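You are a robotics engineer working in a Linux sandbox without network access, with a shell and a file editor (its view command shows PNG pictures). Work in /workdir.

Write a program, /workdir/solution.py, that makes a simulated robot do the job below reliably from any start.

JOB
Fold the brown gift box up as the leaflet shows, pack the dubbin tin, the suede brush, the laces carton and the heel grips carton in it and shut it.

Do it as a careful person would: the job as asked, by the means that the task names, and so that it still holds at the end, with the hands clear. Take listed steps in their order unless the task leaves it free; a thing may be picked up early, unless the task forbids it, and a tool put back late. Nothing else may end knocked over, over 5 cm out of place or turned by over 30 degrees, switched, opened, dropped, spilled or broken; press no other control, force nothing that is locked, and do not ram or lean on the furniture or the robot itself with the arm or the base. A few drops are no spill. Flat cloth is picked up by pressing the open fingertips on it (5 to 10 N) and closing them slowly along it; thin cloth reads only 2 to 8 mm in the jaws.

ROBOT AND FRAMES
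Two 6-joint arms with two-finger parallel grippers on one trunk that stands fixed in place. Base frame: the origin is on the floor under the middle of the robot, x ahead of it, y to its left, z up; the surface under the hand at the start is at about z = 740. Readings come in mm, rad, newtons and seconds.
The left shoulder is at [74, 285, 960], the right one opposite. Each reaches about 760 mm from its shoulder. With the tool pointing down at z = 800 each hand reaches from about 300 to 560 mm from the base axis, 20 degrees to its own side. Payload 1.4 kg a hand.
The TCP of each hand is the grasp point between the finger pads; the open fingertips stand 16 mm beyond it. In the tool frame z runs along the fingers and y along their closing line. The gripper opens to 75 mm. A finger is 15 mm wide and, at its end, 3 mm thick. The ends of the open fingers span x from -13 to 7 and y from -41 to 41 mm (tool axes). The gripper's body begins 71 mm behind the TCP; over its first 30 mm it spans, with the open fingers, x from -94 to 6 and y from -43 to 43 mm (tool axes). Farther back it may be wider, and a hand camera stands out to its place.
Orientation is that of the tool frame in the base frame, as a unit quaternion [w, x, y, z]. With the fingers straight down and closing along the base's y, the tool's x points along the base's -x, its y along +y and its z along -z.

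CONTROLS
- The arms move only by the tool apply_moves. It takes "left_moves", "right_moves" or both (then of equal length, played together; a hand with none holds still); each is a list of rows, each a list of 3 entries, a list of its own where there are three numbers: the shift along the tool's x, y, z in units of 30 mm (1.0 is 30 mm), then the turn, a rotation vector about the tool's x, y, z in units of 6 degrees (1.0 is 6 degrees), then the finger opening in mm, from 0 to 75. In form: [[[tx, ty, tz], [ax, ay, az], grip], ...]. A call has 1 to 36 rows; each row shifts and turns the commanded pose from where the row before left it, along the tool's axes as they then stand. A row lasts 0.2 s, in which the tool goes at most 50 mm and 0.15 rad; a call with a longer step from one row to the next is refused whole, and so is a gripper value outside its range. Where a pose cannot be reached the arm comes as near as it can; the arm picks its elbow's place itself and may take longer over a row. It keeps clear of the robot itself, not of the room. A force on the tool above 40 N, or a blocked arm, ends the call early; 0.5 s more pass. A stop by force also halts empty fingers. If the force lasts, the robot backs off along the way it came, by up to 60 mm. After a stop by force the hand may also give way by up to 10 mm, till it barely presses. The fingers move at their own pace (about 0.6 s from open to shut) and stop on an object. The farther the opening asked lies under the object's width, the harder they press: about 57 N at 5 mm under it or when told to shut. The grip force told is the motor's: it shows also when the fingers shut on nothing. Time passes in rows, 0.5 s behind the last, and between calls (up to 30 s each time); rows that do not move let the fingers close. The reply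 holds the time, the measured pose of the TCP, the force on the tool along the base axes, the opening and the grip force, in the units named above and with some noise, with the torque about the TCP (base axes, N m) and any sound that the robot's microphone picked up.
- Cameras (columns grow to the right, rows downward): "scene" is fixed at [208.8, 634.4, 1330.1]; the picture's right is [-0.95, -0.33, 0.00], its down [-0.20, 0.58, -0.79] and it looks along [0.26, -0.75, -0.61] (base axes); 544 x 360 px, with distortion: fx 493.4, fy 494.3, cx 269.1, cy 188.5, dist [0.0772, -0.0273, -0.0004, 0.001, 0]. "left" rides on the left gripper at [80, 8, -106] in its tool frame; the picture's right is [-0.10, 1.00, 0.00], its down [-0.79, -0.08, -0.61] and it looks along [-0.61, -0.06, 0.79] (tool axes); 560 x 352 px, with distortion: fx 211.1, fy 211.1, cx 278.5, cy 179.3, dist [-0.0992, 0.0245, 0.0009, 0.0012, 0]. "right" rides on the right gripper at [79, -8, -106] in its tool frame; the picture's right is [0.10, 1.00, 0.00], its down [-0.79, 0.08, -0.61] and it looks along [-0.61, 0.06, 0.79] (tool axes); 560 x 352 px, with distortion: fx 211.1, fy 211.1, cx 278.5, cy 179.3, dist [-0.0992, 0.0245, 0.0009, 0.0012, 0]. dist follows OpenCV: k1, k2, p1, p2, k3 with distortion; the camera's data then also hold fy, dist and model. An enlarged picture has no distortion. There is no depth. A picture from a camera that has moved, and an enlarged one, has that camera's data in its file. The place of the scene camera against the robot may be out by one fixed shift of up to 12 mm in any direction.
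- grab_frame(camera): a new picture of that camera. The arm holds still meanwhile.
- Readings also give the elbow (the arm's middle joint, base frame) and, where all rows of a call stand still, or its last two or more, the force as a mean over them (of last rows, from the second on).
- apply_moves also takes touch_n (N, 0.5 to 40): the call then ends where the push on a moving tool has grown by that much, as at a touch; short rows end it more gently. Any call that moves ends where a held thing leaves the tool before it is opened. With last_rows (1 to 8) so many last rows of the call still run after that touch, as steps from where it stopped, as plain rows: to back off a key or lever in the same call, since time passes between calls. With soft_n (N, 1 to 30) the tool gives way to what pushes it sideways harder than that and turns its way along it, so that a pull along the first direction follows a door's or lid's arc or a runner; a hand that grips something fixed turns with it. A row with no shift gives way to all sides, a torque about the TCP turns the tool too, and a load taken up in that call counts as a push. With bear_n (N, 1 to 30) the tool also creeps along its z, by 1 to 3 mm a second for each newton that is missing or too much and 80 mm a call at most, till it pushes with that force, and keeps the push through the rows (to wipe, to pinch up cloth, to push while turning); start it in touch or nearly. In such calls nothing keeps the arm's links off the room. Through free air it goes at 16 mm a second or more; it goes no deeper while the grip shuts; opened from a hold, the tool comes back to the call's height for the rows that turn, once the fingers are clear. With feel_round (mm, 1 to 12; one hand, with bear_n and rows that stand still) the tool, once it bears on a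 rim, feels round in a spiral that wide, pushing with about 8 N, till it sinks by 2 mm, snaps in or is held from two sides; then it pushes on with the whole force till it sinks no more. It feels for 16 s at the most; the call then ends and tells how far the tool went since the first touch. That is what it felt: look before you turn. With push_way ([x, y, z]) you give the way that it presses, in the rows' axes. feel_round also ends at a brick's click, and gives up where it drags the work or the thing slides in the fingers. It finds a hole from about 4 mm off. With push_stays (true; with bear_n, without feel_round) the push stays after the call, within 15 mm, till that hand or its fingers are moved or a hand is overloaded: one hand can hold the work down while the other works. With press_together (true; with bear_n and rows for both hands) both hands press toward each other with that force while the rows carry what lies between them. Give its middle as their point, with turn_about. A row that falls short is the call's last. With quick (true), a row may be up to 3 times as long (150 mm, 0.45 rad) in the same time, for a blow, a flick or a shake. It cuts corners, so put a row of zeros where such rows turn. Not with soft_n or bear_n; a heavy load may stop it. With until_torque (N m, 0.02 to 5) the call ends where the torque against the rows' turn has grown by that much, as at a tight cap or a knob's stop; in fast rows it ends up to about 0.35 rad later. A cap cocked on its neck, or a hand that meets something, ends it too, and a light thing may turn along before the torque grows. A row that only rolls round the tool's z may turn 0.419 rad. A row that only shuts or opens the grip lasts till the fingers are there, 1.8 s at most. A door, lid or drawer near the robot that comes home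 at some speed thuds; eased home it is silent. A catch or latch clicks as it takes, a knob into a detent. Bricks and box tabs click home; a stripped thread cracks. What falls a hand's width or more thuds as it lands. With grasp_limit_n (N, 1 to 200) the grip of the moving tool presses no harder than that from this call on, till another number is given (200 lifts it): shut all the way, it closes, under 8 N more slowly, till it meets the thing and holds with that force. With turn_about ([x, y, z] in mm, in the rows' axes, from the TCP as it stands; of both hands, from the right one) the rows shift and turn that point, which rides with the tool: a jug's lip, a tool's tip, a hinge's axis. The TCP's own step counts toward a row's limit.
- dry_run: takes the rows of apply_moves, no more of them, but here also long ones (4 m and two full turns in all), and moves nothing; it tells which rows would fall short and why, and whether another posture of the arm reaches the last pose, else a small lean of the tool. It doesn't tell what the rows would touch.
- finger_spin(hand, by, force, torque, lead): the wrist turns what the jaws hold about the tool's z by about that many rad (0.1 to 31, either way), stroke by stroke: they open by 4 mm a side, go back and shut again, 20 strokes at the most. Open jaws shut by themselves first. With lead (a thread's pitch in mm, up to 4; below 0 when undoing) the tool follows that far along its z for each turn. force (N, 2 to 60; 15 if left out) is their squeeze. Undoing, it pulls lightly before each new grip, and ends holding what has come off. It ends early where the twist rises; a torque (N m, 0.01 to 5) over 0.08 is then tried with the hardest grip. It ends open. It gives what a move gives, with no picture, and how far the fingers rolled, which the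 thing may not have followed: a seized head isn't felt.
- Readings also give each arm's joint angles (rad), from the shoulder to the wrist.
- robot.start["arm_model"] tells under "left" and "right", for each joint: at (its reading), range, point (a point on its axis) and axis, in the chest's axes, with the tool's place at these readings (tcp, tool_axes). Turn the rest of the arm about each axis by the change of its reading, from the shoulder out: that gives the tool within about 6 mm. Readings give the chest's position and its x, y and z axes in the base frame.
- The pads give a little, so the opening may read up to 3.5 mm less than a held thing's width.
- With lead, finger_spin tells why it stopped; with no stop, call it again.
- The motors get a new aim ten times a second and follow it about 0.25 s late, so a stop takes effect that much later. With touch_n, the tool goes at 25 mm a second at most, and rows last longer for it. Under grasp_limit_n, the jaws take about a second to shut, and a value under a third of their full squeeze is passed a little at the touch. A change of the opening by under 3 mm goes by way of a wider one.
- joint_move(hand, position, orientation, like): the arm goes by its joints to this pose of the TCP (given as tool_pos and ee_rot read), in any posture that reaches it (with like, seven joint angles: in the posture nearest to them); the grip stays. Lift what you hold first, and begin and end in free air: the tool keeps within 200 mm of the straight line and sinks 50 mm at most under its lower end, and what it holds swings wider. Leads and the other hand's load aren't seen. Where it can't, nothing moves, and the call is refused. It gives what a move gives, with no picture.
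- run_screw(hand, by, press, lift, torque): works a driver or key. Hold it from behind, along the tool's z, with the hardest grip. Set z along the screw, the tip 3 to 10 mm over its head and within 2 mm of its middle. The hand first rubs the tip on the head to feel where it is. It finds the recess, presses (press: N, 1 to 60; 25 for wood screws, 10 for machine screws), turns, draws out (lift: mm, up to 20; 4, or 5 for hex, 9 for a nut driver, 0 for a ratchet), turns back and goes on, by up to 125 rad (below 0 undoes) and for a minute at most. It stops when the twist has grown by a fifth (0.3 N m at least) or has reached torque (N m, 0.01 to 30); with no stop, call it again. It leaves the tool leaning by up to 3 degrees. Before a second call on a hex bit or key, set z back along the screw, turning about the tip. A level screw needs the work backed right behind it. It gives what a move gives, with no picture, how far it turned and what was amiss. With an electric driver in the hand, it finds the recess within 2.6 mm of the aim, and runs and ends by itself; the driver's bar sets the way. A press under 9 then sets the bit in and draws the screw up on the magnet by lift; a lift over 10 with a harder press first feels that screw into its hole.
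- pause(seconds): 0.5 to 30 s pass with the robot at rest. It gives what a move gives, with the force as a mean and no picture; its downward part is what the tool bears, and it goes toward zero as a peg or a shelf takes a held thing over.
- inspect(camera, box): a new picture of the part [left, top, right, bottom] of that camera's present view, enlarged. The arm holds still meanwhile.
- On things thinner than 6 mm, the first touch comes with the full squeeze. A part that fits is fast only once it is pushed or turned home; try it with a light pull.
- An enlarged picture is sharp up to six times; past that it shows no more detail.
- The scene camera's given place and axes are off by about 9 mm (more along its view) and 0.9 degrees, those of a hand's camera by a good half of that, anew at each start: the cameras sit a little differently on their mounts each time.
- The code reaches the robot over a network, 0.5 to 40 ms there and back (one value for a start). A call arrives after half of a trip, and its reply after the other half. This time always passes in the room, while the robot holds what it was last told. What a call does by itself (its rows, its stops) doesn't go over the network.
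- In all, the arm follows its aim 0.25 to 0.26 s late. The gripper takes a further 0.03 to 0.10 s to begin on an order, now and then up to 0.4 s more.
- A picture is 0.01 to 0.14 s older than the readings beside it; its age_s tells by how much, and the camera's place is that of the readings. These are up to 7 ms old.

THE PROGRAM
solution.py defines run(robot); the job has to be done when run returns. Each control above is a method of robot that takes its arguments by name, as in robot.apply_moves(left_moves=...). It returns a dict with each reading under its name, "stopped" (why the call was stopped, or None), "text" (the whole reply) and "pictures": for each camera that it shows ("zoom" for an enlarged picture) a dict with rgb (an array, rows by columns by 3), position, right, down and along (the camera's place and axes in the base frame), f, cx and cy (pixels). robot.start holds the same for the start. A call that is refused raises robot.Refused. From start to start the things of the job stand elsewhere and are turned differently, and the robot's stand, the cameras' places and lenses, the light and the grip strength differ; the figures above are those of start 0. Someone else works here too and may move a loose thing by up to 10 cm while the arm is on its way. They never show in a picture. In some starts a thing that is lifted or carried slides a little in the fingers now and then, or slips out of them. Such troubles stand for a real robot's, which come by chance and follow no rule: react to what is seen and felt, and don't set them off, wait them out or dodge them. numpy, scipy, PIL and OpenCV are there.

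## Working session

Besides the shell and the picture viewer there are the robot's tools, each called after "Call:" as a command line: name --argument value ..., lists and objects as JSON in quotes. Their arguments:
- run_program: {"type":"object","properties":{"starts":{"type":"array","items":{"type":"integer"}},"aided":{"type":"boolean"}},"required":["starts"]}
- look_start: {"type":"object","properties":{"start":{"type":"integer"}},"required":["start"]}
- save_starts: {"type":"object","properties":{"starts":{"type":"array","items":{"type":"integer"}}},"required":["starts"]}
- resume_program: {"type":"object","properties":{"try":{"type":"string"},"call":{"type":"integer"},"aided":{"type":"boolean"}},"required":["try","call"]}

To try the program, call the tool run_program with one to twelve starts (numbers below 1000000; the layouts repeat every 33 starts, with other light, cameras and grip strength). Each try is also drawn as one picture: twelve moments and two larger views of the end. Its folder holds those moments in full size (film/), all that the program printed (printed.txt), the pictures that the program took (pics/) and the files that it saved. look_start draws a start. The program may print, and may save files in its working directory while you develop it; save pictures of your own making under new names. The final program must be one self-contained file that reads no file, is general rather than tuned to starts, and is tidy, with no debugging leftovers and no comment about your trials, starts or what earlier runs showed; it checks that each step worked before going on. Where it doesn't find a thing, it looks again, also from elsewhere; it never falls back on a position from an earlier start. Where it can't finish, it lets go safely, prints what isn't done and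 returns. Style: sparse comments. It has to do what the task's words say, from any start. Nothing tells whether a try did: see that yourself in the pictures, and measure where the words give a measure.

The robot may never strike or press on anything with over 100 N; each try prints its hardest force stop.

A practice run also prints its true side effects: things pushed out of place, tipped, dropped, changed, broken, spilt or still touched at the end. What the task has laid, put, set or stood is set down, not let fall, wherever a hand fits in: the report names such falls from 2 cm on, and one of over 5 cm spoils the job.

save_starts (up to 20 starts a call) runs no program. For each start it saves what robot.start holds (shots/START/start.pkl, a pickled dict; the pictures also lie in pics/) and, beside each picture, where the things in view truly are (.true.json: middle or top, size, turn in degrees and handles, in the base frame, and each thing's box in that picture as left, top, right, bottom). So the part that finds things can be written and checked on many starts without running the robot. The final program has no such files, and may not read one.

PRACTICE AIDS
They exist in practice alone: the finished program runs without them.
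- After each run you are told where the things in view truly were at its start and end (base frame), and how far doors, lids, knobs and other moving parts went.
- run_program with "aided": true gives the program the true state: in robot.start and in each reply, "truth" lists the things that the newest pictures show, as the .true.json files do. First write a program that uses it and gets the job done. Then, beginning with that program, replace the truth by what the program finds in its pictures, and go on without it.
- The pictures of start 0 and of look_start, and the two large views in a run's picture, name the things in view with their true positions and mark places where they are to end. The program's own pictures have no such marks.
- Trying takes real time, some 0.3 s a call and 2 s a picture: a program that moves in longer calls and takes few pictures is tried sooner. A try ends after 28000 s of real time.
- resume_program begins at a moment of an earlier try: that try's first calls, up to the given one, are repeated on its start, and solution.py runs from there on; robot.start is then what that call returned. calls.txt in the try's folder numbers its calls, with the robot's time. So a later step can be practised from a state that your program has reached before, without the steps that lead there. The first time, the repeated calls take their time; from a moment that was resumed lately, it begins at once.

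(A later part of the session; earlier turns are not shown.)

```bash
cd /workdir && for s in 132 158 160; do echo "== $s"; awk '/CKPT fold-back-wall/{f=1} f' runs/083_start$s/dev.txt | grep -vE "outcomes|cpu|most" | cut -c1-200 | tail -32; done; grep -n "falls short" -B14 -A6 src/motion.py
```

```text
== 132
pick suede brush 6.7 left 0 0 [417.3 230.7] -2 [440.7  56.1] -10
   carry 13 90
566 gripped at [-193.9  -10.7    5.3] err [-0.9  3.6 -3.7] F [0.5 3.1 7.6] w 27.1 37.2 box[401, 26, 741]y258t0 fw=89 wt=92 iw=87 Rfe=90 Lfe=90 Rs=89 Ls=89
569 look left ok q=0.47 n=111 d[-3, 12]+2 box[401, 26, 741]y258t0 wt=92 iw=87 fw=89 Lfe=90 Ls=89 Lbe=86 Rfe=90 bw=46 Rs=89 Rbe=86
577 down at [-24.1  46.1   8.1] err [ 0.9  3.6 -3.9] F [0.1 0.5 2.3] w 27.1 37.7 box[401, 26, 741]y258t0 Lfe=90 iw=87 fw=89 wt=92 Ls=89 Lbe=86 bw=46 Rfe=90 Rs=89 Rbe=86
580 look left ok q=0.41 n=127 d[-3, 12]+2 box[401, 26, 741]y258t0 wt=92 iw=87 Lfe=90 fw=89 Ls=89 Lbe=86 bw=46 Rfe=90 Rs=89 Lw=92
   inside [(0.27, [0.0, -2.0]), (0.09, [-42.0, 4.0])]
CKPT pack-suede-brush call 581
   lies suede brush [-8.8 46.4 16. ] -93 0
   lies laces carton [ 37.7 -32.8  12. ] -91 0
   lies heel grips carton [44.2 39.5 21. ] 87 90
pick dubbin tin -9.5 right 45 9 [194.2 142.1] 150 [212.2 148.8] 150
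   find dubbin tin 0.4 [196.7 152.8   0. ] 0 [ 2.5 10.7]
pick dubbin tin -9.2 right 45 0 [196.7 152.8] 150 [212.2 148.8] 150
   carry 1 85
   SHORT 590 right 1 4 row 1: the arm would meet the robot's body; short by 4.0 mm and 0.0 ra
   SHORT 591 right 1 1 row 1: the arm would meet the robot's body; short by 22.0 mm and 0.017
TROUBLE 591 Trouble('the right hand falls short') ['<lambda>2373', 'pack2242', 'stow2229']
592 trouble at [-277.2 -201.1  142.3] err [-2.   2.7 -1.7] F [0. 5. 1.] w 75.0 0.1 box[401, 26, 741]y258t0 Rs=89 Rfe=90 Rbe=86 fw=89 wt=92 iw=87 Rw=88
pick dubbin tin -9.3 right 45 0 [196.7 152.8] 150 [212.2 138.8] 150
   find dubbin tin 0.39 [191.7 157.8   0. ] 0 [-5.  5.]
TROUBLE 599 Trouble('no way to take the dubbin tin') ['<lambda>2373', 'pack2242', 'stow2229']
600 trouble at [-275.3 -200.3  141.5] err [ 1.2  0.7 -0.5] F [-1.2  0.1  1.9] w 75.0 0.1 box[401, 26, 741]y258t0 Rs=89 Rfe=90 Rbe=86 wt=92 fw=89
TROUBLE 604 Trouble('no way to take the dubbin tin') ['<lambda>2373', 'pack2242', 'stow2229']
605 trouble at [-275.8 -200.9  141.7] err [-0.3 -0.4  0.1] F [-0.4  1.9  0.9] w 75.0 0.1 box[401, 26, 741]y258t0 Rs=89 Rfe=90 Rbe=86 wt=92
TROUBLE 609 Trouble('no way to take the dubbin tin') ['<lambda>2373', 'pack2242', 'stow2229']
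610 trouble at [-275.7 -200.1  141. ] err [ 0.1  0.7 -0.5] F [-0.4 -2.5  0.5] w 75.0 0.1 box[401, 26, 741]y258t0 Rs=89 Rfe=90 Rbe=86 wt=92
TROUBLE 614 Trouble('no way to take the dubbin tin') ['<lambda>2373', 'pack2242', 'stow2229']
615 trouble at [-275.5 -200.4  141.3] err [ 0.2 -0.2  0.2] F [-0.8  1.8  0.7] w 75.0 0.0 box[401, 26, 741]y258t0 Rs=89 Rfe=90 Rbe=86 wt=92
616 box[401, 26, 741]y258t0 Rs=89 Rfe=90 Rbe=86 wt=92
617 box[401, 26, 741]y258t0 Rs=89 Rfe=90 Rbe=86
618 box[401, 26, 741]y258t0 Rs=89 Rfe=90 Rbe=86
== 158
794 look left ok q=0.44 n=211 d[-3, -11]-2 box[408, -46, 741]y264t0 flap=56 Lw=94 lid=8 Lbe=85 wt=90 bw=46
794 look right ok q=0.39 n=116 d[-3, -12]-3 box[408, -46, 741]y264t0 flap=56 Lw=94 lid=8 Lbe=85 wt=90 bw=46
   seen dubbin tin [0.07, 0.19, 255.12, 242.84, 0.0]
798 look left ok q=0.39 n=231 d[-4, -12]-2 !Rw~92 box[408, -46, 741]y264t0 flap=56 Rw=87 lid=8 Rfe=90 wt=90 Rbe=86 Rs=89 Lw=94 fw=89 iw=89
798 look right ok q=0.39 n=245 d[-4, -11]-2 !Rw~92 box[408, -46, 741]y264t0 flap=56 Rw=87 lid=8 Rfe=90 wt=90 Rbe=86 Rs=89 Lw=94 fw=89 iw=89
   seen dubbin tin [0.18, 0.23, 195.88, 81.04, 0.0]
pick dubbin tin -6.9 left -38 0 [195.9  81. ] 0 [231.5  96.2] 0
   carry 3 88
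   STOP 806 stopped in row 1 (left hand): the force on the tool passed its limit at 46 
TROUBLE 806 Trouble('stopped in row 1 (left hand): the force on the tool passed its limit at 46 N (the readings are from a ['<lambda>2373', 'pack2242', 'stow2229']
807 trouble at [-107.8 -226.9   45.8] err [-1.5 -0.6 31.2] F [-2.4 -0.7  3.7] w 74.8 0.0 box[410, -48, 741]y264t0 Rfe=90 Rs=89 flap=56 Rw=87 lid=8 wt=90 fw=90 iw=89
pick dubbin tin -4.4 left 45 -9 [195.9  81. ] -150 [355.2 -33.7] -98
   SHORT 814 left 25 25 row 25: the arm would meet the robot's body; short by 14.0 mm and 0.0 
TROUBLE 814 Trouble('the left hand falls short') ['<lambda>2373', 'pack2242', 'stow2230']
815 trouble at [-105.  -229.5   95.9] err [ 1.2 -3.1 12.6] F [-0.3  0.7  1.7] w 75.0 0.0 box[410, -48, 741]y264t0 Rfe=90 Rs=89 flap=56 Rw=87 lid=8 wt=90 fw=89 iw=89
pick dubbin tin -4.4 left 45 -9 [195.9  81. ] -150 [355.2 -33.7] -98
   find dubbin tin 0.65 [197.7  86.    0. ] 0 [1.8 5. ]
pick dubbin tin -4.5 left 45 -9 [197.7  86. ] -150 [355.2 -33.7] -98
   carry 16 128
   SHORT 828 left 4 4 row 4: the arm would meet the robot's body; short by 8.0 mm and 0.0 ra
TROUBLE 828 Trouble('the left hand falls short') ['<lambda>2373', 'pack2242', 'stow2230']
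829 trouble at [-114.5 -230.7   25.8] err [-3.1 -5.4  8.5] F [-0.1 -0.1  3.5] w 75.0 0.1 box[410, -48, 741]y264t0 Rfe=90 Rs=89 flap=56 Rw=87 lid=8 fw=89 wt=90 iw=89
pick dubbin tin -4.5 left 45 -9 [197.7  86. ] -150 [355.2 -33.7] -98
   find dubbin tin 0.65 [195.2  86.    0. ] 0 [-2.5  0. ]
pick dubbin tin -4.4 left 45 -17 [195.2  86. ] -150 [355.2 -33.7] -98
   carry 18 129
   SHORT 837 left 1 1 row 1: the arm would meet the robot's body; short by 3.0 mm and 0.017 
TROUBLE 837 Trouble('the left hand falls short') ['<lambda>2373', 'pack2242', 'stow2230']
838 trouble at [-110.5 -228.6   50.3] err [ 0.6 -0.8  1. ] F [ 1.7  4.2 -2. ] w 75.0 0.0 box[410, -48, 741]y264t0 Rfe=90 Rs=89 flap=56 Rw=87 lid=8 wt=90 fw=89 iw=89
839 box[410, -48, 741]y264t0 Rfe=90 Rs=89 flap=56 Rw=87 lid=8 wt=90 fw=89 iw=89
840 box[410, -48, 741]y264t0 Rfe=90 Rs=89 flap=56 Rw=87 lid=8 wt=90 fw=89 iw=89
841 box[410, -48, 741]y264t0 Rfe=90 Rs=89 flap=56 Rw=87 lid=8 wt=90 fw=89 iw=89
== 160
CKPT fold-back-wall-up call 606
TROUBLE 606 Trouble('no way to take the laces carton') ['<lambda>2373', 'pack2242', 'stow2229']
607 trouble at [ 3.5 34.1 59.3] err [ 0.5 -5.9 -3.7] F [ 1.3 -1.6 -3.8] w 0.0 37.7 box[400, 31, 741]y259t0 flap=56 wt=90 iw=89 Ls=89 fw=89 Lfe=90 Lbe=86 bw=47 Rw=92 lid=8
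TROUBLE 611 Trouble('no way to take the laces carton') ['<lambda>2373', 'pack2242', 'stow2229']
612 trouble at [ 5.4 30.2 98.7] err [-0.3 -4.5 -2.2] F [-0.1 -0.  -4.4] w 0.0 36.8 box[400, 31, 741]y259t0 flap=56 wt=90 iw=89 fw=89 Ls=89 Lfe=90 Lbe=86 Rw=92 bw=47 lid=8
TROUBLE 616 Trouble('no way to take the laces carton') ['<lambda>2373', 'pack2242', 'stow2229']
617 trouble at [  4.3  25.8 102.4] err [-1.2 -4.   1.3] F [ 0.  -6.9 -2.3] w 0.0 37.3 box[400, 31, 741]y259t0 flap=56 wt=90 iw=89 fw=89 Lfe=90 Ls=89 Rw=92 Lbe=86 lid=8 bw=47
TROUBLE 621 Trouble('no way to take the laces carton') ['<lambda>2373', 'pack2242', 'stow2229']
622 trouble at [  2.3  22.9 103.9] err [-1.7 -3.   1.7] F [ -0.9 -11.2  -1. ] w 0.0 37.5 box[400, 31, 741]y259t0 flap=56 wt=90 iw=89 fw=89 Lfe=90 Rw=92 Ls=89 lid=8 Lbe=86 bw=47
TROUBLE 626 Trouble('no way to take the laces carton') ['<lambda>2373', 'pack2242', 'stow2229']
627 trouble at [  2.2  19.8 107. ] err [-0.1 -3.   2.7] F [ -1.1 -11.8  -0.9] w 0.0 36.9 box[400, 31, 741]y259t0 flap=56 wt=90 iw=89 fw=89 Rw=92 Lfe=90 Ls=89 lid=8 Lbe=86 bw=47
628 box[400, 31, 741]y259t0 flap=56 wt=90 iw=89 fw=89 Rw=92 Lfe=90 Ls=89 lid=8 Lbe=86 bw=47
629 box[400, 31, 741]y259t0 flap=56 wt=90 iw=89 fw=89 Rw=92 Lfe=90 Ls=89 lid=8 Lbe=86 bw=47
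630 box[400, 31, 741]y259t0 flap=56 wt=90 iw=89 fw=89 Rw=92 Lfe=90 Ls=89 lid=8 Lbe=86 bw=47
138-            why and print("   STOP", self.robot.n, why[:75])  #dev
139-            slipped = why and "left the tool" in why
140-            if slipped or why and "force" in why and again > 0:
141-                self.lost_at = {h: arm.true() for h, arm in self.arm.items()}
142-                row = re.search(r"row (\d+)", why)
143-                done = origin[min(k + (int(row.group(1)) if row else 36), len(origin) - 1)]
144-                return self.follow({h: a[done:] for h, a in both.items()}, options, again - (not slipped), stride if slipped else 16)
145-            if why:
146-                raise Trouble(why)
147-            for h, short in re.findall(r"(left|right) hand out of reach[^:]*: row ([\d, ]*\d)", self.last["text"]):
148-                print("   SHORT", self.robot.n, h, short, len(origin), re.findall(r"out of reach.*?\((.*)", self.last["text"])[0][:70])  #dev
149-                self.arm[h].sure = False
150-                if k + int(short.split(",")[-1]) == len(origin):
151-                    self.arm[h].aim = self.arm[h].read.copy()
152:                    raise Trouble(f"the {h} hand falls short")
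153-
154-    def realign(self, hand):
155-        """In free air: commands the aim outright where a stop has left doubt about it."""
156-        arm = self.arm[hand]
157-        if not arm.sure:
158-            x, y, z, w = Rotation.from_matrix(arm.aim[:3, :3]).as_quat().tolist()
```

```bash
cd /workdir && cat src/plan.py; grep -n "class Grasp" -A50 src/moves.py; head -30 runs/083_start138/dev.txt | cut -c1-200
```

```text
# ---------------------------------------------------------------- room to move

# Balls (x, y, z, radius) on a finger, on the tool, on the wrist and on the forearm.
FINGER = np.array([(x, thick / 2, z, thick / 2) for z, thick, slant, count in (
    (14.5, 3, -4, 2), (5, 5, -13, 2), (-5, 7, -21, 3), (-16, 10, -28, 3), (-27, 14, -35, 3), (-39, 19, -45, 4), (-54, 24, -60, 4))
                   for x in np.linspace(slant + thick / 2, 6 - thick / 2, count)])
ON_TOOL = np.array([(x, y, -82, 13) for x in (-84, -57, -30, -4) for y in (-38, 0, 38)]
                   + [(-44, 0, z, 32) for z in (-115, -140, -166)]
                   + [(10, 0, -120, 10), (35, 0, -120, 10), (60, 0, -120, 10), (88, 0, -116, 22)], float)
ON_WRIST = np.array([(45, 0, -74, 33), (75, 0, -74, 33), (0, 0, -37, 36), (0, 0, 0, 44)], float)
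ON_FOREARM = np.array([(245 * t, 0, 60 * t, 38) for t in (0, 0.2, 0.4, 0.6, 0.8)], float)
RADII = np.r_[FINGER[:, 3], FINGER[:, 3], ON_TOOL[:, 3], ON_WRIST[:, 3], ON_FOREARM[:, 3]]
ON_FINGER = np.arange(len(RADII)) < 2 * len(FINGER)
ON_CAMERA = np.r_[np.zeros(2 * len(FINGER)), ON_TOOL[:, 0] > 0, np.zeros(len(ON_WRIST) + len(ON_FOREARM))] > 0
BOUNDS = np.array([(*o.min(0), 0, *o.max(0), CARD) for o in OUTLINES]).reshape(-1, 2, 3)


def hull(hand, q, grip):
    frames = arm_frames(hand, q)
    finger = FINGER[:, :3] + (0, grip / 2, 0)
    return np.r_[move_pts(frames[-1], np.r_[finger, finger * (1, -1, 1), ON_TOOL[:, :3]]),
                 move_pts(frames[3], ON_WRIST[:, :3]), move_pts(frames[2], ON_FOREARM[:, :3])]


def hull_at(hand, step):
    return hull(hand, joints_for(hand, step.T)[0], step.grip)


def apart(A, B):
    """The least gap between any of the hulls A and the hull B."""
    return (cdist(np.reshape(A, (-1, 3)), B).reshape(-1, len(RADII), len(RADII)) - RADII[:, None] - RADII).min()


def from_trunk(P):
    return np.where(P[:, 2] < 1000, P[:, 0] - RADII - np.where(ON_CAMERA, 158, 169), 99).min()


class Room:
    """What stands in the way of an arm: card, blocks (pose, corners), the table and the trunk."""

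    def __init__(self, box, angles, blocks):
        card = list(zip(box @ all_panel_poses(angles), BOUNDS))
        self.frames = np.array([inv(T) for T, _ in card + blocks])
        self.bounds = np.array([b for _, b in card + blocks], float)
        self.lying = [k for k, (T, b) in enumerate(card) if move_pts(T, b)[:, 2].max() < TABLE + 6]

    def distances(self, P):
        local = P @ self.frames[:, :3, :3].transpose(0, 2, 1) + self.frames[:, None, :3, 3]
        out = np.maximum(self.bounds[:, None, 0] - local, local - self.bounds[:, None, 1])
        return np.linalg.norm(np.maximum(out, 0), axis=2) + np.minimum(out.max(2), 0)

    def clearance(self, P, touching=None):
        """With touching, a list of panels, the fingers may touch these and whatever lies on the table."""
        d = self.distances(P) - RADII
        level = P[:, 2] - TABLE - RADII
        if touching is not None:
            d[np.ix_(self.lying + [NAMES.index(n) for n in touching], ON_FINGER)], level[ON_FINGER] = 99, 99
        return min(d.min(), level.min(), from_trunk(P))


class Trial:
    """Steps tried out on the model: merit is above 0 if the arm can do them, and grows with the room to spare."""

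    def __init__(self, arm, steps, room, touching, least=3):
        hand, joints = arm.hand, []
        self.merit = 10.0
        for step in steps:
            self.merit = min(self.merit, math.degrees(arm.room(step.T)) - 2)
            if self.merit <= 0:
                return
        for step in steps:
            q = joints_for(hand, step.T)[0]
            turns, lead = strain(hand, q, step)
            aim = q + turns
            joints.append((q, aim, step.grip))
            self.merit = min(self.merit, math.degrees(np.minimum(aim - arm.offset - LOW, HIGH - aim + arm.offset).min()) - 1,
                             2 * (23 - math.degrees(abs(turns).max())), (150 - lead) / 4)
            if self.merit <= 0:
                return
        self.true = np.array([hull(hand, q, grip) for q, _, grip in joints])
        self.aimed = np.array([hull(hand, aim - arm.offset, grip) for _, aim, grip in joints])
        self.merit = min(self.merit, *(room.clearance(P, touching) - least for P in self.true), *map(from_trunk, self.aimed),
                         apart(self.true, RESTING[OTHER[hand]]) - 20)

    def beside(self, other):
        """The same for these steps while the other arm stands at its first."""
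        return min(apart(self.true, other.true[0]) - 12, apart(self.aimed, other.aimed[0]) - 24,
                   apart(self.aimed, other.true[0]) - 4)


def raised(hand, T, lift):
    """That much higher, and drawn in toward the shoulder if it has to be."""
    inward = unit((vec(60, 300 * SIDE[hand], 0) - T[:3, 3]) * (1, 1, 0))
    for back in range(0, 80, 10):
        out = pose(p=lift * EZ + back * inward) @ T
        if joints_for(hand, out)[1] > 0.03:
            break
    return out


def by_joints(hand, a, b, degrees=5.0):
    qa, qb = joints_for(hand, a.T)[0], joints_for(hand, b.T)[0]
    n = math.ceil(max(np.degrees(abs(qb - qa) / (0.8, 1, 1, 1.4, 1.4, 1.6)).max() / degrees, 1))
    return [Step(arm_frames(hand, qa + (qb - qa) * (i + 1) / n)[-1], b.grip, at=b.at) for i in range(n - 1)] + [b]


def detours(hand, a, b):
    """Steps to pass on the way from a to b: the plainest first, then ever wilder ones."""
    def lifted(step, up):
        return [Step(raised(hand, step.T, up), b.grip)] if up else []

    for up, down in ((0, 0), (40, 0), (0, 40), (40, 40), (80, 40), (40, 80), (80, 80), (120, 120), (160, 160)):
        yield lifted(a, up) + lifted(b, down)
    rng = np.random.default_rng(0)
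    qa, qb = joints_for(hand, a.T)[0], joints_for(hand, b.T)[0]
    for k in range(500):
        wild = min(0.3 + k / 200, 1)
        vias = [pose(p=wild * rng.uniform((-110, -110, 0), (110, 110, 220))) @ arm_frames(hand, qa + t * (qb - qa))[-1]
                for t in np.sort(np.clip(rng.uniform(-0.4, 1.4, 2), 0, 1))]
        yield lifted(a, rng.choice((0, 25, 60))) + [Step(raised(hand, T, 0), b.grip) for T in vias] + lifted(b, rng.choice((0, 25, 60)))


def rest_step(hand):
    return Step(pose(DOWN, (245, 345 * SIDE[hand], 900)), 75)


RESTING = {hand: hull_at(hand, rest_step(hand)) for hand in HANDS}
314:class Grasp:
315-    """Taking an item across its width, the fingertips just off the table; steps are in the item's frame."""
316-
317-    def __init__(self, item, lean, slant):
318-        self.width, self.lean, self.slant, self.point = item.size[1], lean, slant, vec(-2, 0, 8)
319-        self.T = tool_at(DOWN @ rot(EY, -lean), (0, 0, 12 + abs(lean) / 15), self.point)
320-
321-    def at(self, up, spare, press=0.0):
322-        return Step(pose(p=up * EZ) @ self.T, np.clip(self.width + spare, 0, 75), (0, 0, -press), self.point)
323-
324-    def taking(self, up, spare, press=0.0):
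325-        """Slanted sideways where a wall or the trunk is near."""
326-        step = self.at(up + abs(self.slant) / 4, spare, press)
327-        return step.moved(about(move_pts(step.T, self.point), EX, self.slant))
328-
329-
330-def choose_grasp(arms, item, spots, room, spare):
331-    """The best way to take the item to one of the spots, (cost, pose) each: (merit, hand, grasp, from, to), or None."""
332-    best = None
333-    for slants in ((0,), (-9, 9), (-17, 17)):
334-        for hand, lean, slant in product(HANDS, (0, -12, 15, -25, 30, -38, 45), slants):
335-            grasp = Grasp(item, lean, slant)
336-
337-            def merit(step, T, opening):
338-                return Trial(arms[hand], [step(z, opening).moved(T) for z in (0, 35, 66)], room, ["base"], 0).merit
339-
340-            starts = [(m, T) for T in item.alike(item.T) if (m := merit(grasp.taking, T, 20)) > 0]
341-            ends = [(m, cost, T) for cost, spot in spots if starts for T in item.alike(spot) if (m := merit(grasp.at, T, spare)) > 0]
342-            for (m, A), (n, cost, B) in product(starts, ends):
343-                roll = abs(joints_for(hand, A @ grasp.T)[0] - joints_for(hand, B @ grasp.T)[0])[5]
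344-                value = (m + n) / 2 - cost - 0.12 * abs(lean) - roll
345-                if best is None or value > best[0]:
346-                    best = value, hand, grasp, A, B
347-        if best:
348-            return best
349-    return None
350-
351-
352-def box_path(start, end, step=10.0):
353-    """Places of the box on its way, turning about the blank's middle, at most step degrees or 3 steps in mm apart."""
354-    turn = (end[2] - start[2] + 200) % 360 - 200
355-    a, b = (vec(*p[:2]) + polar(55, p[2]) for p in (start, end))
356-    n = math.ceil(max(abs(turn), np.linalg.norm(b - a) / 3, 1) / step)
357-    return [vec(*(a + t * (b - a) - polar(55, start[2] + t * turn)), wrap(start[2] + t * turn)) for t in np.linspace(0, 1, n + 1)]
358-
359-
360-def across(kind, alongs, *args):
361-    return [kind(*args, flip, lean, along) for flip in (1, -1) for lean in (0, 10, 20, 30, -10) for along in alongs]
362-
363-
364-def lever_moves(name):
mount left [ 70.4   7.6 -92.9] 0.53
mount right [  82.6   -5.4 -105.6] 0.59
search [(125, 0.49), (-93, 0.12), (-77, 0.14), (17, 0.35), (120, 0.49), (-70, 0.17), (-25, 0.21), (-17, 0.23), (125, 0.49), (116, 0.48), (9, 0.32), (-16, 0.38), (-8, 0.37), (-60, 0.22)] [439.5 -67.4  
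7 look left ok q=0.44 n=287 d[18, 11]+3 box[420, -76, 741]y21t0
7 look right ok q=0.49 n=138 d[14, 8]+2 box[420, -76, 741]y21t0
   wall step -436 0.38
   wall [np.float64(-436.25)]
   seen laces carton [0.23, 0.35, 398.2, -344.64, 65.5]
   seen heel grips carton [0.18, 0.3, 526.8, -255.37, 82.5]
   seen suede brush [0.03, 0.15, 628.8, 243.91, 65.5]
   seen dubbin tin [0.16, 0.28, 360.7, 148.94, 0.0]
11 look left ok q=0.48 n=305 d[14, 8]+2 box[420, -76, 741]y21t0
11 look right ok q=0.48 n=297 d[13, 7]+2 box[420, -76, 741]y21t0
   wall step -441 0.35
   wall [np.float64(-436.25), np.float64(-441.25)]
   seen suede brush [0.03, 0.15, 628.8, 243.91, 65.5]
   seen dubbin tin [0.52, 0.33, 361.6, 145.31, 0.0]
15 look left ok q=0.54 n=233 d[13, 7]+2 box[420, -76, 741]y21t0
15 look right ok q=0.50 n=273 d[12, 7]+2 box[420, -76, 741]y21t0
   seen suede brush [0.03, 0.15, 628.8, 243.91, 65.5]
19 look left ok q=0.50 n=288 d[12, 8]+2 box[420, -76, 741]y21t0
19 look right ok q=0.50 n=317 d[11, 7]+2 box[420, -76, 741]y21t0
   seen suede brush [0.03, 0.15, 628.8, 243.91, 65.5]
TROUBLE 19 Trouble('the suede brush is not to be seen') ['survey1784', 'find_items1758']
20 trouble at [-56.2 151.3 174.6] err [ 0.1 -2.3 -2. ] F [ 3.2 -8.8  2.7] w 74.9 0.1 box[420, -76, 741]y21t0
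search [(116, 0.49), (-3, 0.32), (116, 0.49), (115, 0.49), (-7, 0.31), (-7, 0.31), (-54, 0.21), (117, 0.5), (115, 0.49), (-6, 0.31), (-4, 0.31), (1, 0.32), (-45, 0.23)] [432.2 -66.8  22.5]
31 look left ok q=0.44 n=286 d[12, 10]+2 box[420, -76, 741]y21t0
31 look right ok q=0.50 n=146 d[12, 9]+2 box[420, -76, 741]y21t0
   seen laces carton [0.23, 0.35, 394.8, -343.94, 65.5]
   seen heel grips carton [0.19, 0.31, 522.0, -256.07, 80.5]
```

```bash
cd /workdir && awk '/CKPT roll/{f=1} f' runs/083_start151/dev.txt | grep -vE "outcomes|cpu|most" | cut -c1-190 | head -60 | tail -32; echo; awk '/CKPT pack-dubbin/{f=1} f' runs/083_start134/dev.txt | grep -vE "outcomes|cpu|most" | cut -c1-220 | head -60; grep -n "ITEMS =" -A6 src/*.py
```

```text
   measure ('wing', 1) 13 -> -3 4.9 3.0
513 look right ok q=0.40 n=154 d[5, -12]-1 !Lw~-3 box[405, -32, 742]y262t0 Lw=1 Lbe=83 Ls=89 Rbe=85 iw=89 wt=90
   rest -3 foot 33 slant -3.4 span -5.4 outward 1.5 6.7
522 tipped at [166.5  69.6  -5.4] err [-1.5  3.1 -8.4] F [ 0.4  4.7 13.4] w 40.5 4.1 box[403, -29, 742]y261t0 Lw=40 Lbe=83 Ls=89 Rbe=85 iw=89 wt=90
526 look right ok q=0.46 n=187 d[8, -14]-1 box[398, -27, 742]y260t0 Lw=22 Lbe=83 Ls=89 Rbe=85 iw=89 wt=90
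   measure ('wing', 1) 21 -> 18 6.0 5.3
   rest 21 foot 35 slant -3.1 span -3.7 outward -5.0 13.8
535 tipped at [167.6  60.6  -3.1] err [-0.4 -1.5 -6.1] F [ 0.3  3.6 16.8] w 39.9 5.3 box[395, -24, 742]y259t0 Lw=68 Lbe=83 Ls=89 Rbe=84 iw=89 wt=90
539 look right ok q=0.43 n=186 d[13, -16]-0 box[388, -19, 742]y257t0 Lw=34 Lbe=83 Ls=89 Rbe=84 iw=89 wt=90 fw=89
   measure ('wing', 1) 38 -> 36 5.3 1.9
   rest 38 foot 39 slant -3.1 span -24.7 outward -15.0 4.4
548 tipped at [167.5  54.5   0.7] err [-0.5 -3.1 -2.3] F [-1.6  3.5 21.9] w 18.6 0.1 box[389, -19, 742]y257t0 Lw=150 Lbe=83 Ls=89 Rbe=84 Rs=89 iw=89 wt=90
550 curled at [167.5  54.5   0.7] err [-0.5 -3.1 -2.3] F [-0.4  3.3 20.8] w 18.6 0.0 box[389, -19, 742]y257t0 Lw=150 Lbe=83 Ls=89 Rbe=84 Rs=89 iw=89 wt=90
554 look right ok q=0.41 n=186 d[10, -14]-1 box[388, -19, 742]y257t0 Lw=89 Lbe=83 Ls=89 Rbe=84 iw=89 wt=90 fw=89
   measure ('wing', 1) 90 -> 90 4.7 -0.1
CKPT fold-left-wing-up call 555
way ('wing', -1) 6.3 right 1 -10 [168.  -97.    1.5]
557 look right ok q=0.45 n=165 d[8, -12]-1 box[388, -19, 742]y257t0 Rbe=84 Rs=89 Lw=89 Lbe=83 iw=89 wt=90 fw=89
   measure ('wing', -1) 0 -> 0 5.4 4.1
559 look right ok q=0.41 n=143 d[8, -12]-1 box[388, -19, 742]y257t0 Rbe=84 Rs=89 Lw=89 Lbe=83 iw=89 wt=90 fw=89
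   rest 0 foot 33 slant -2.0 span -26.0 outward 5.6 0.2
568 tipped at [136.9 -83.4 -31.6] err [-31.1   3.8 -34.6] F [ 4.  -9.8 11.4] w 28.8 0.1 box[230, -235, 2]y-30t0
571 look right BAD q=0.12 n=170 d[166, 204]-74 box[230, -235, 2]y-30t0
search [(-34, 0.1), (-19, 0.16), (-20, 0.18), (-26, 0.14), (-20, 0.18), (-23, 0.14)] [329.7 -16.3 -92.1]
TROUBLE 571 Lost('the box does not look as it should') ['<lambda>2370', 'fold_up1998', '<genexpr>1998']
572 trouble at [-328.9 -237.   143. ] err [ 0.2  0.6 -1. ] F [-0.8  0.5  0.8] w 74.4 0.1 box[230, -235, 2]y-30t0
search [(-42, 0.22), (-48, 0.21), (-51, 0.19), (-49, 0.18), (-51, 0.19), (-49, 0.19), (-51, 0.18), (-46, 0.23), (-39, 0.19)] [409.3 167.7 -92.1]
search [(-81, 0.17), (-78, 0.19), (-77, 0.18), (-57, 0.2), (-57, 0.22), (-77, 0.17), (-59, 0.21), (-57, 0.22), (-60, 0.21)] [404.7  85.7 -92.1]
search [(-59, 0.21), (-79, 0.17), (-55, 0.24), (-50, 0.23), (-51, 0.24), (-54, 0.22), (-65, 0.21), (-55, 0.23), (-69, 0.17), (-51, 0.22)] [404.7  88.7 -92.1]
search [(-87, 0.16), (-83, 0.17), (-71, 0.19), (-98, 0.14), (-81, 0.15), (-54, 0.23), (-92, 0.15), (-79, 0.15), (-72, 0.19), (-53, 0.22), (-82, 0.16)] [ 421.1 -215.2  -88.1]
TROUBLE 594 Trouble('the box is not to be seen') ['recover2382', 'find_box1715']
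595 trouble at [-205.6   -6.4  155.7] err [ 1.6 -5.1  1.7] F [ -0.1 -11.9  -2.7] w 74.4 0.1 box[230, -235, 2]y-30t0

CKPT pack-dubbin-tin call 780
   lies dubbin tin [-32.9 -51.3  14. ] 165 0
   lies suede brush [-41.9  39.3  16. ] 92 0
   lies laces carton [ 16.1 -34.2  12. ] 92 0
   lies heel grips carton [ 9.  50.7 12. ] -91 0
shut [(10.0, -1, 0), (9.1, -1, 0)]
783 look left ok q=0.41 n=236 d[-4, -13]-2 box[443, -14, 741]y264t0 wt=90 fw=89 iw=89 Lfe=90 Rfe=90 Ls=89 Rs=90 Lbe=85 Rbe=86 bw=44
790 look right ok q=0.37 n=91 d[-4, -10]-1 box[443, -16, 741]y263t0 fw=89 iw=89 wt=90 Lfe=90 Rfe=90 flap=59 lid=8 Ls=89 Rs=90 Lw=91
794 claw at [29.2 -2.1 73.5] err [ 5.3 -2.1 -0.3] F [ 8.1 -5.7  7.7] w 63.0 0.6 box[443, -15, 741]y263t0 fw=89 iw=89 wt=90 bw=91 lid=54 Lfe=90 Rfe=90 Lbe=90 Rbe=90 flap=59
TROUBLE 795 Trouble('the left hand cannot reach') ['shut2339', 'lower_lid2274', 'do1671']
796 trouble at [-81.   -3.7   3.4] err [-4.5 -3.7 -8.6] F [ 2.4 10.3 -3.3] w 0.0 0.0 box[443, -14, 741]y264t0 fw=89 iw=89 wt=90 bw=91 lid=59 Lfe=90 Rfe=90 Lbe=90 Rbe=90 flap=52
   print 0.59 0.23 0.08 box[448, 36, 741]y265t0 Rfe=90 wt=90 fw=89 iw=89 Rs=90 Lfe=90 Rbe=86 Rw=93 bw=49 Ls=89
   print 0.52 0.42 0.12 box[448, 36, 741]y265t0 wt=90 fw=89 iw=89 Rfe=90 Lfe=90 Rs=90 flap=48 Rw=93 lid=32 Ls=89
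   print 0.56 0.38 0.07 box[448, 36, 741]y265t0 wt=90 fw=89 iw=89 Rfe=90 Lfe=90 Rs=90 flap=48 Rw=93 lid=32 Ls=89
shut [(10.0, -1, 0), (9.3, -1, 0)]
809 look left ok q=0.38 n=249 d[-3, -19]-3 box[448, 36, 741]y265t0 wt=90 iw=89 fw=89 Lfe=90 Rfe=90 Ls=89 Rs=90 bw=49 Lbe=86 Rbe=86
816 look right BAD q=0.16 n=103 d[-4, -33]-3 !Lbe~82 box[449, 50, 780]y265t35 iw=86 fw=89 wt=94 Lfe=90 Rfe=90 Ls=90 Rs=90 Lbe=86 bw=52 Rbe=86
822 claw at [32.2 -3.4 57.6] err [  3.1  -3.4 -11.4] F [ 4.9 -7.1  1.3] w 62.7 0.1 box[450, 50, 780]y265t35 iw=86 fw=89 wt=94 bw=51 Lfe=90 Rfe=90 Rbe=86 Lbe=86 Ls=90 Rs=90
825 look left BAD q=0.28 n=130 d[-5, -101]-8 !bw~90 !lid~59 !flap~39 box[450, 118, 741]y270t0 lid=29 bw=44 Rw=93 flap=48 Rbe=86 Lbe=86 Lw=90 wt=92 iw=87 fw=89
search [(-2, 0.29), (-1, 0.29), (4, 0.35), (-8, 0.26), (2, 0.32), (0, 0.3)] [444.9  79.1 -92.1]
TROUBLE 825 Lost('the box does not look as it should') ['shut2339', 'lower_lid2278', 'look1725']
826 trouble at [-62.7   1.5 163.4] err [-7.1  1.5 -5.9] F [ -3.7 -12.3  -2.7] w 0.0 0.2 box[450, 118, 741]y270t0 lid=29 bw=44 Rw=93 Rbe=86 flap=48 Lbe=86 Lw=90 wt=92 iw=87 fw=89
search [(15, 0.36), (6, 0.35), (-41, 0.21), (13, 0.37), (8, 0.33), (12, 0.34), (-16, 0.3), (4, 0.34), (11, 0.35)] [453.1  89.6 -91.4]
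search [(4, 0.32), (-5, 0.32), (-4, 0.32), (-11, 0.28), (-14, 0.27), (-18, 0.27), (-2, 0.31), (0, 0.32), (-5, 0.32)] [444.8 103.6 -89.9]
search [(0, 0.31), (-26, 0.27), (-11, 0.29), (-4, 0.3), (-7, 0.28), (-19, 0.23), (-6, 0.28), (-10, 0.27), (-18, 0.28), (-1, 0.33), (-11, 0.31)] [444.8 103.6 -89.9]
search [(8, 0.35), (10, 0.36), (-13, 0.26), (13, 0.38), (-20, 0.31), (-13, 0.3), (-10, 0.31), (6, 0.33), (8, 0.35)] [451.6  89.9 -91.6]
TROUBLE 848 Trouble('the box is not to be seen') ['recover2382', 'find_box1715']
849 trouble at [-160.8  -24.9  155.2] err [-8.9 -4.   1.2] F [-0.4 -9.7 -1.9] w 74.9 0.0 box[450, 118, 741]y270t0 wt=92 fw=89 iw=87 flap=48 Rs=90 Ls=90 lid=30
TROUBLE 853 Trouble('the box does not get to its place') ['recover2384', 'place_box2359', 'shift_box1834']
854 trouble at [-161.6  -23.7  155.7] err [-0.4  0.6  0.1] F [ 0.9  0.6 -0.4] w 74.9 0.1 box[450, 118, 741]y270t0 wt=92 fw=89 iw=87 flap=48 Rs=90 Ls=90 lid=30
   print 0.29 0.35 0.09 box[450, 118, 741]y270t0 wt=92 Rfe=90 iw=87 fw=89 Rs=90 Rbe=86 Rw=93 bw=50 lid=30
   print 0.31 0.35 0.2 box[450, 118, 741]y270t0 wt=92 iw=87 fw=89 flap=48 lid=30 Rw=93 Rs=90 Rbe=86 Lw=90 Ls=90
CKPT shut-lid call 866
END box[450, 118, 741]y270t0 wt=92 Rs=90 fw=89 iw=87
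src/model.py:38:ITEMS = {
src/model.py-39-    "laces carton": ((75, 30, 18), (32, -44, 90)),
src/model.py-40-    "heel grips carton": ((62, 36, 18), (29, 40, 90)),
src/model.py-41-    "suede brush": ((90, 28, 26), (-25, 39, 90)),
src/model.py-42-    "dubbin tin": ((54, 54, 22), (-16, -52, 0)),
src/model.py-43-}
src/model.py-44-
```

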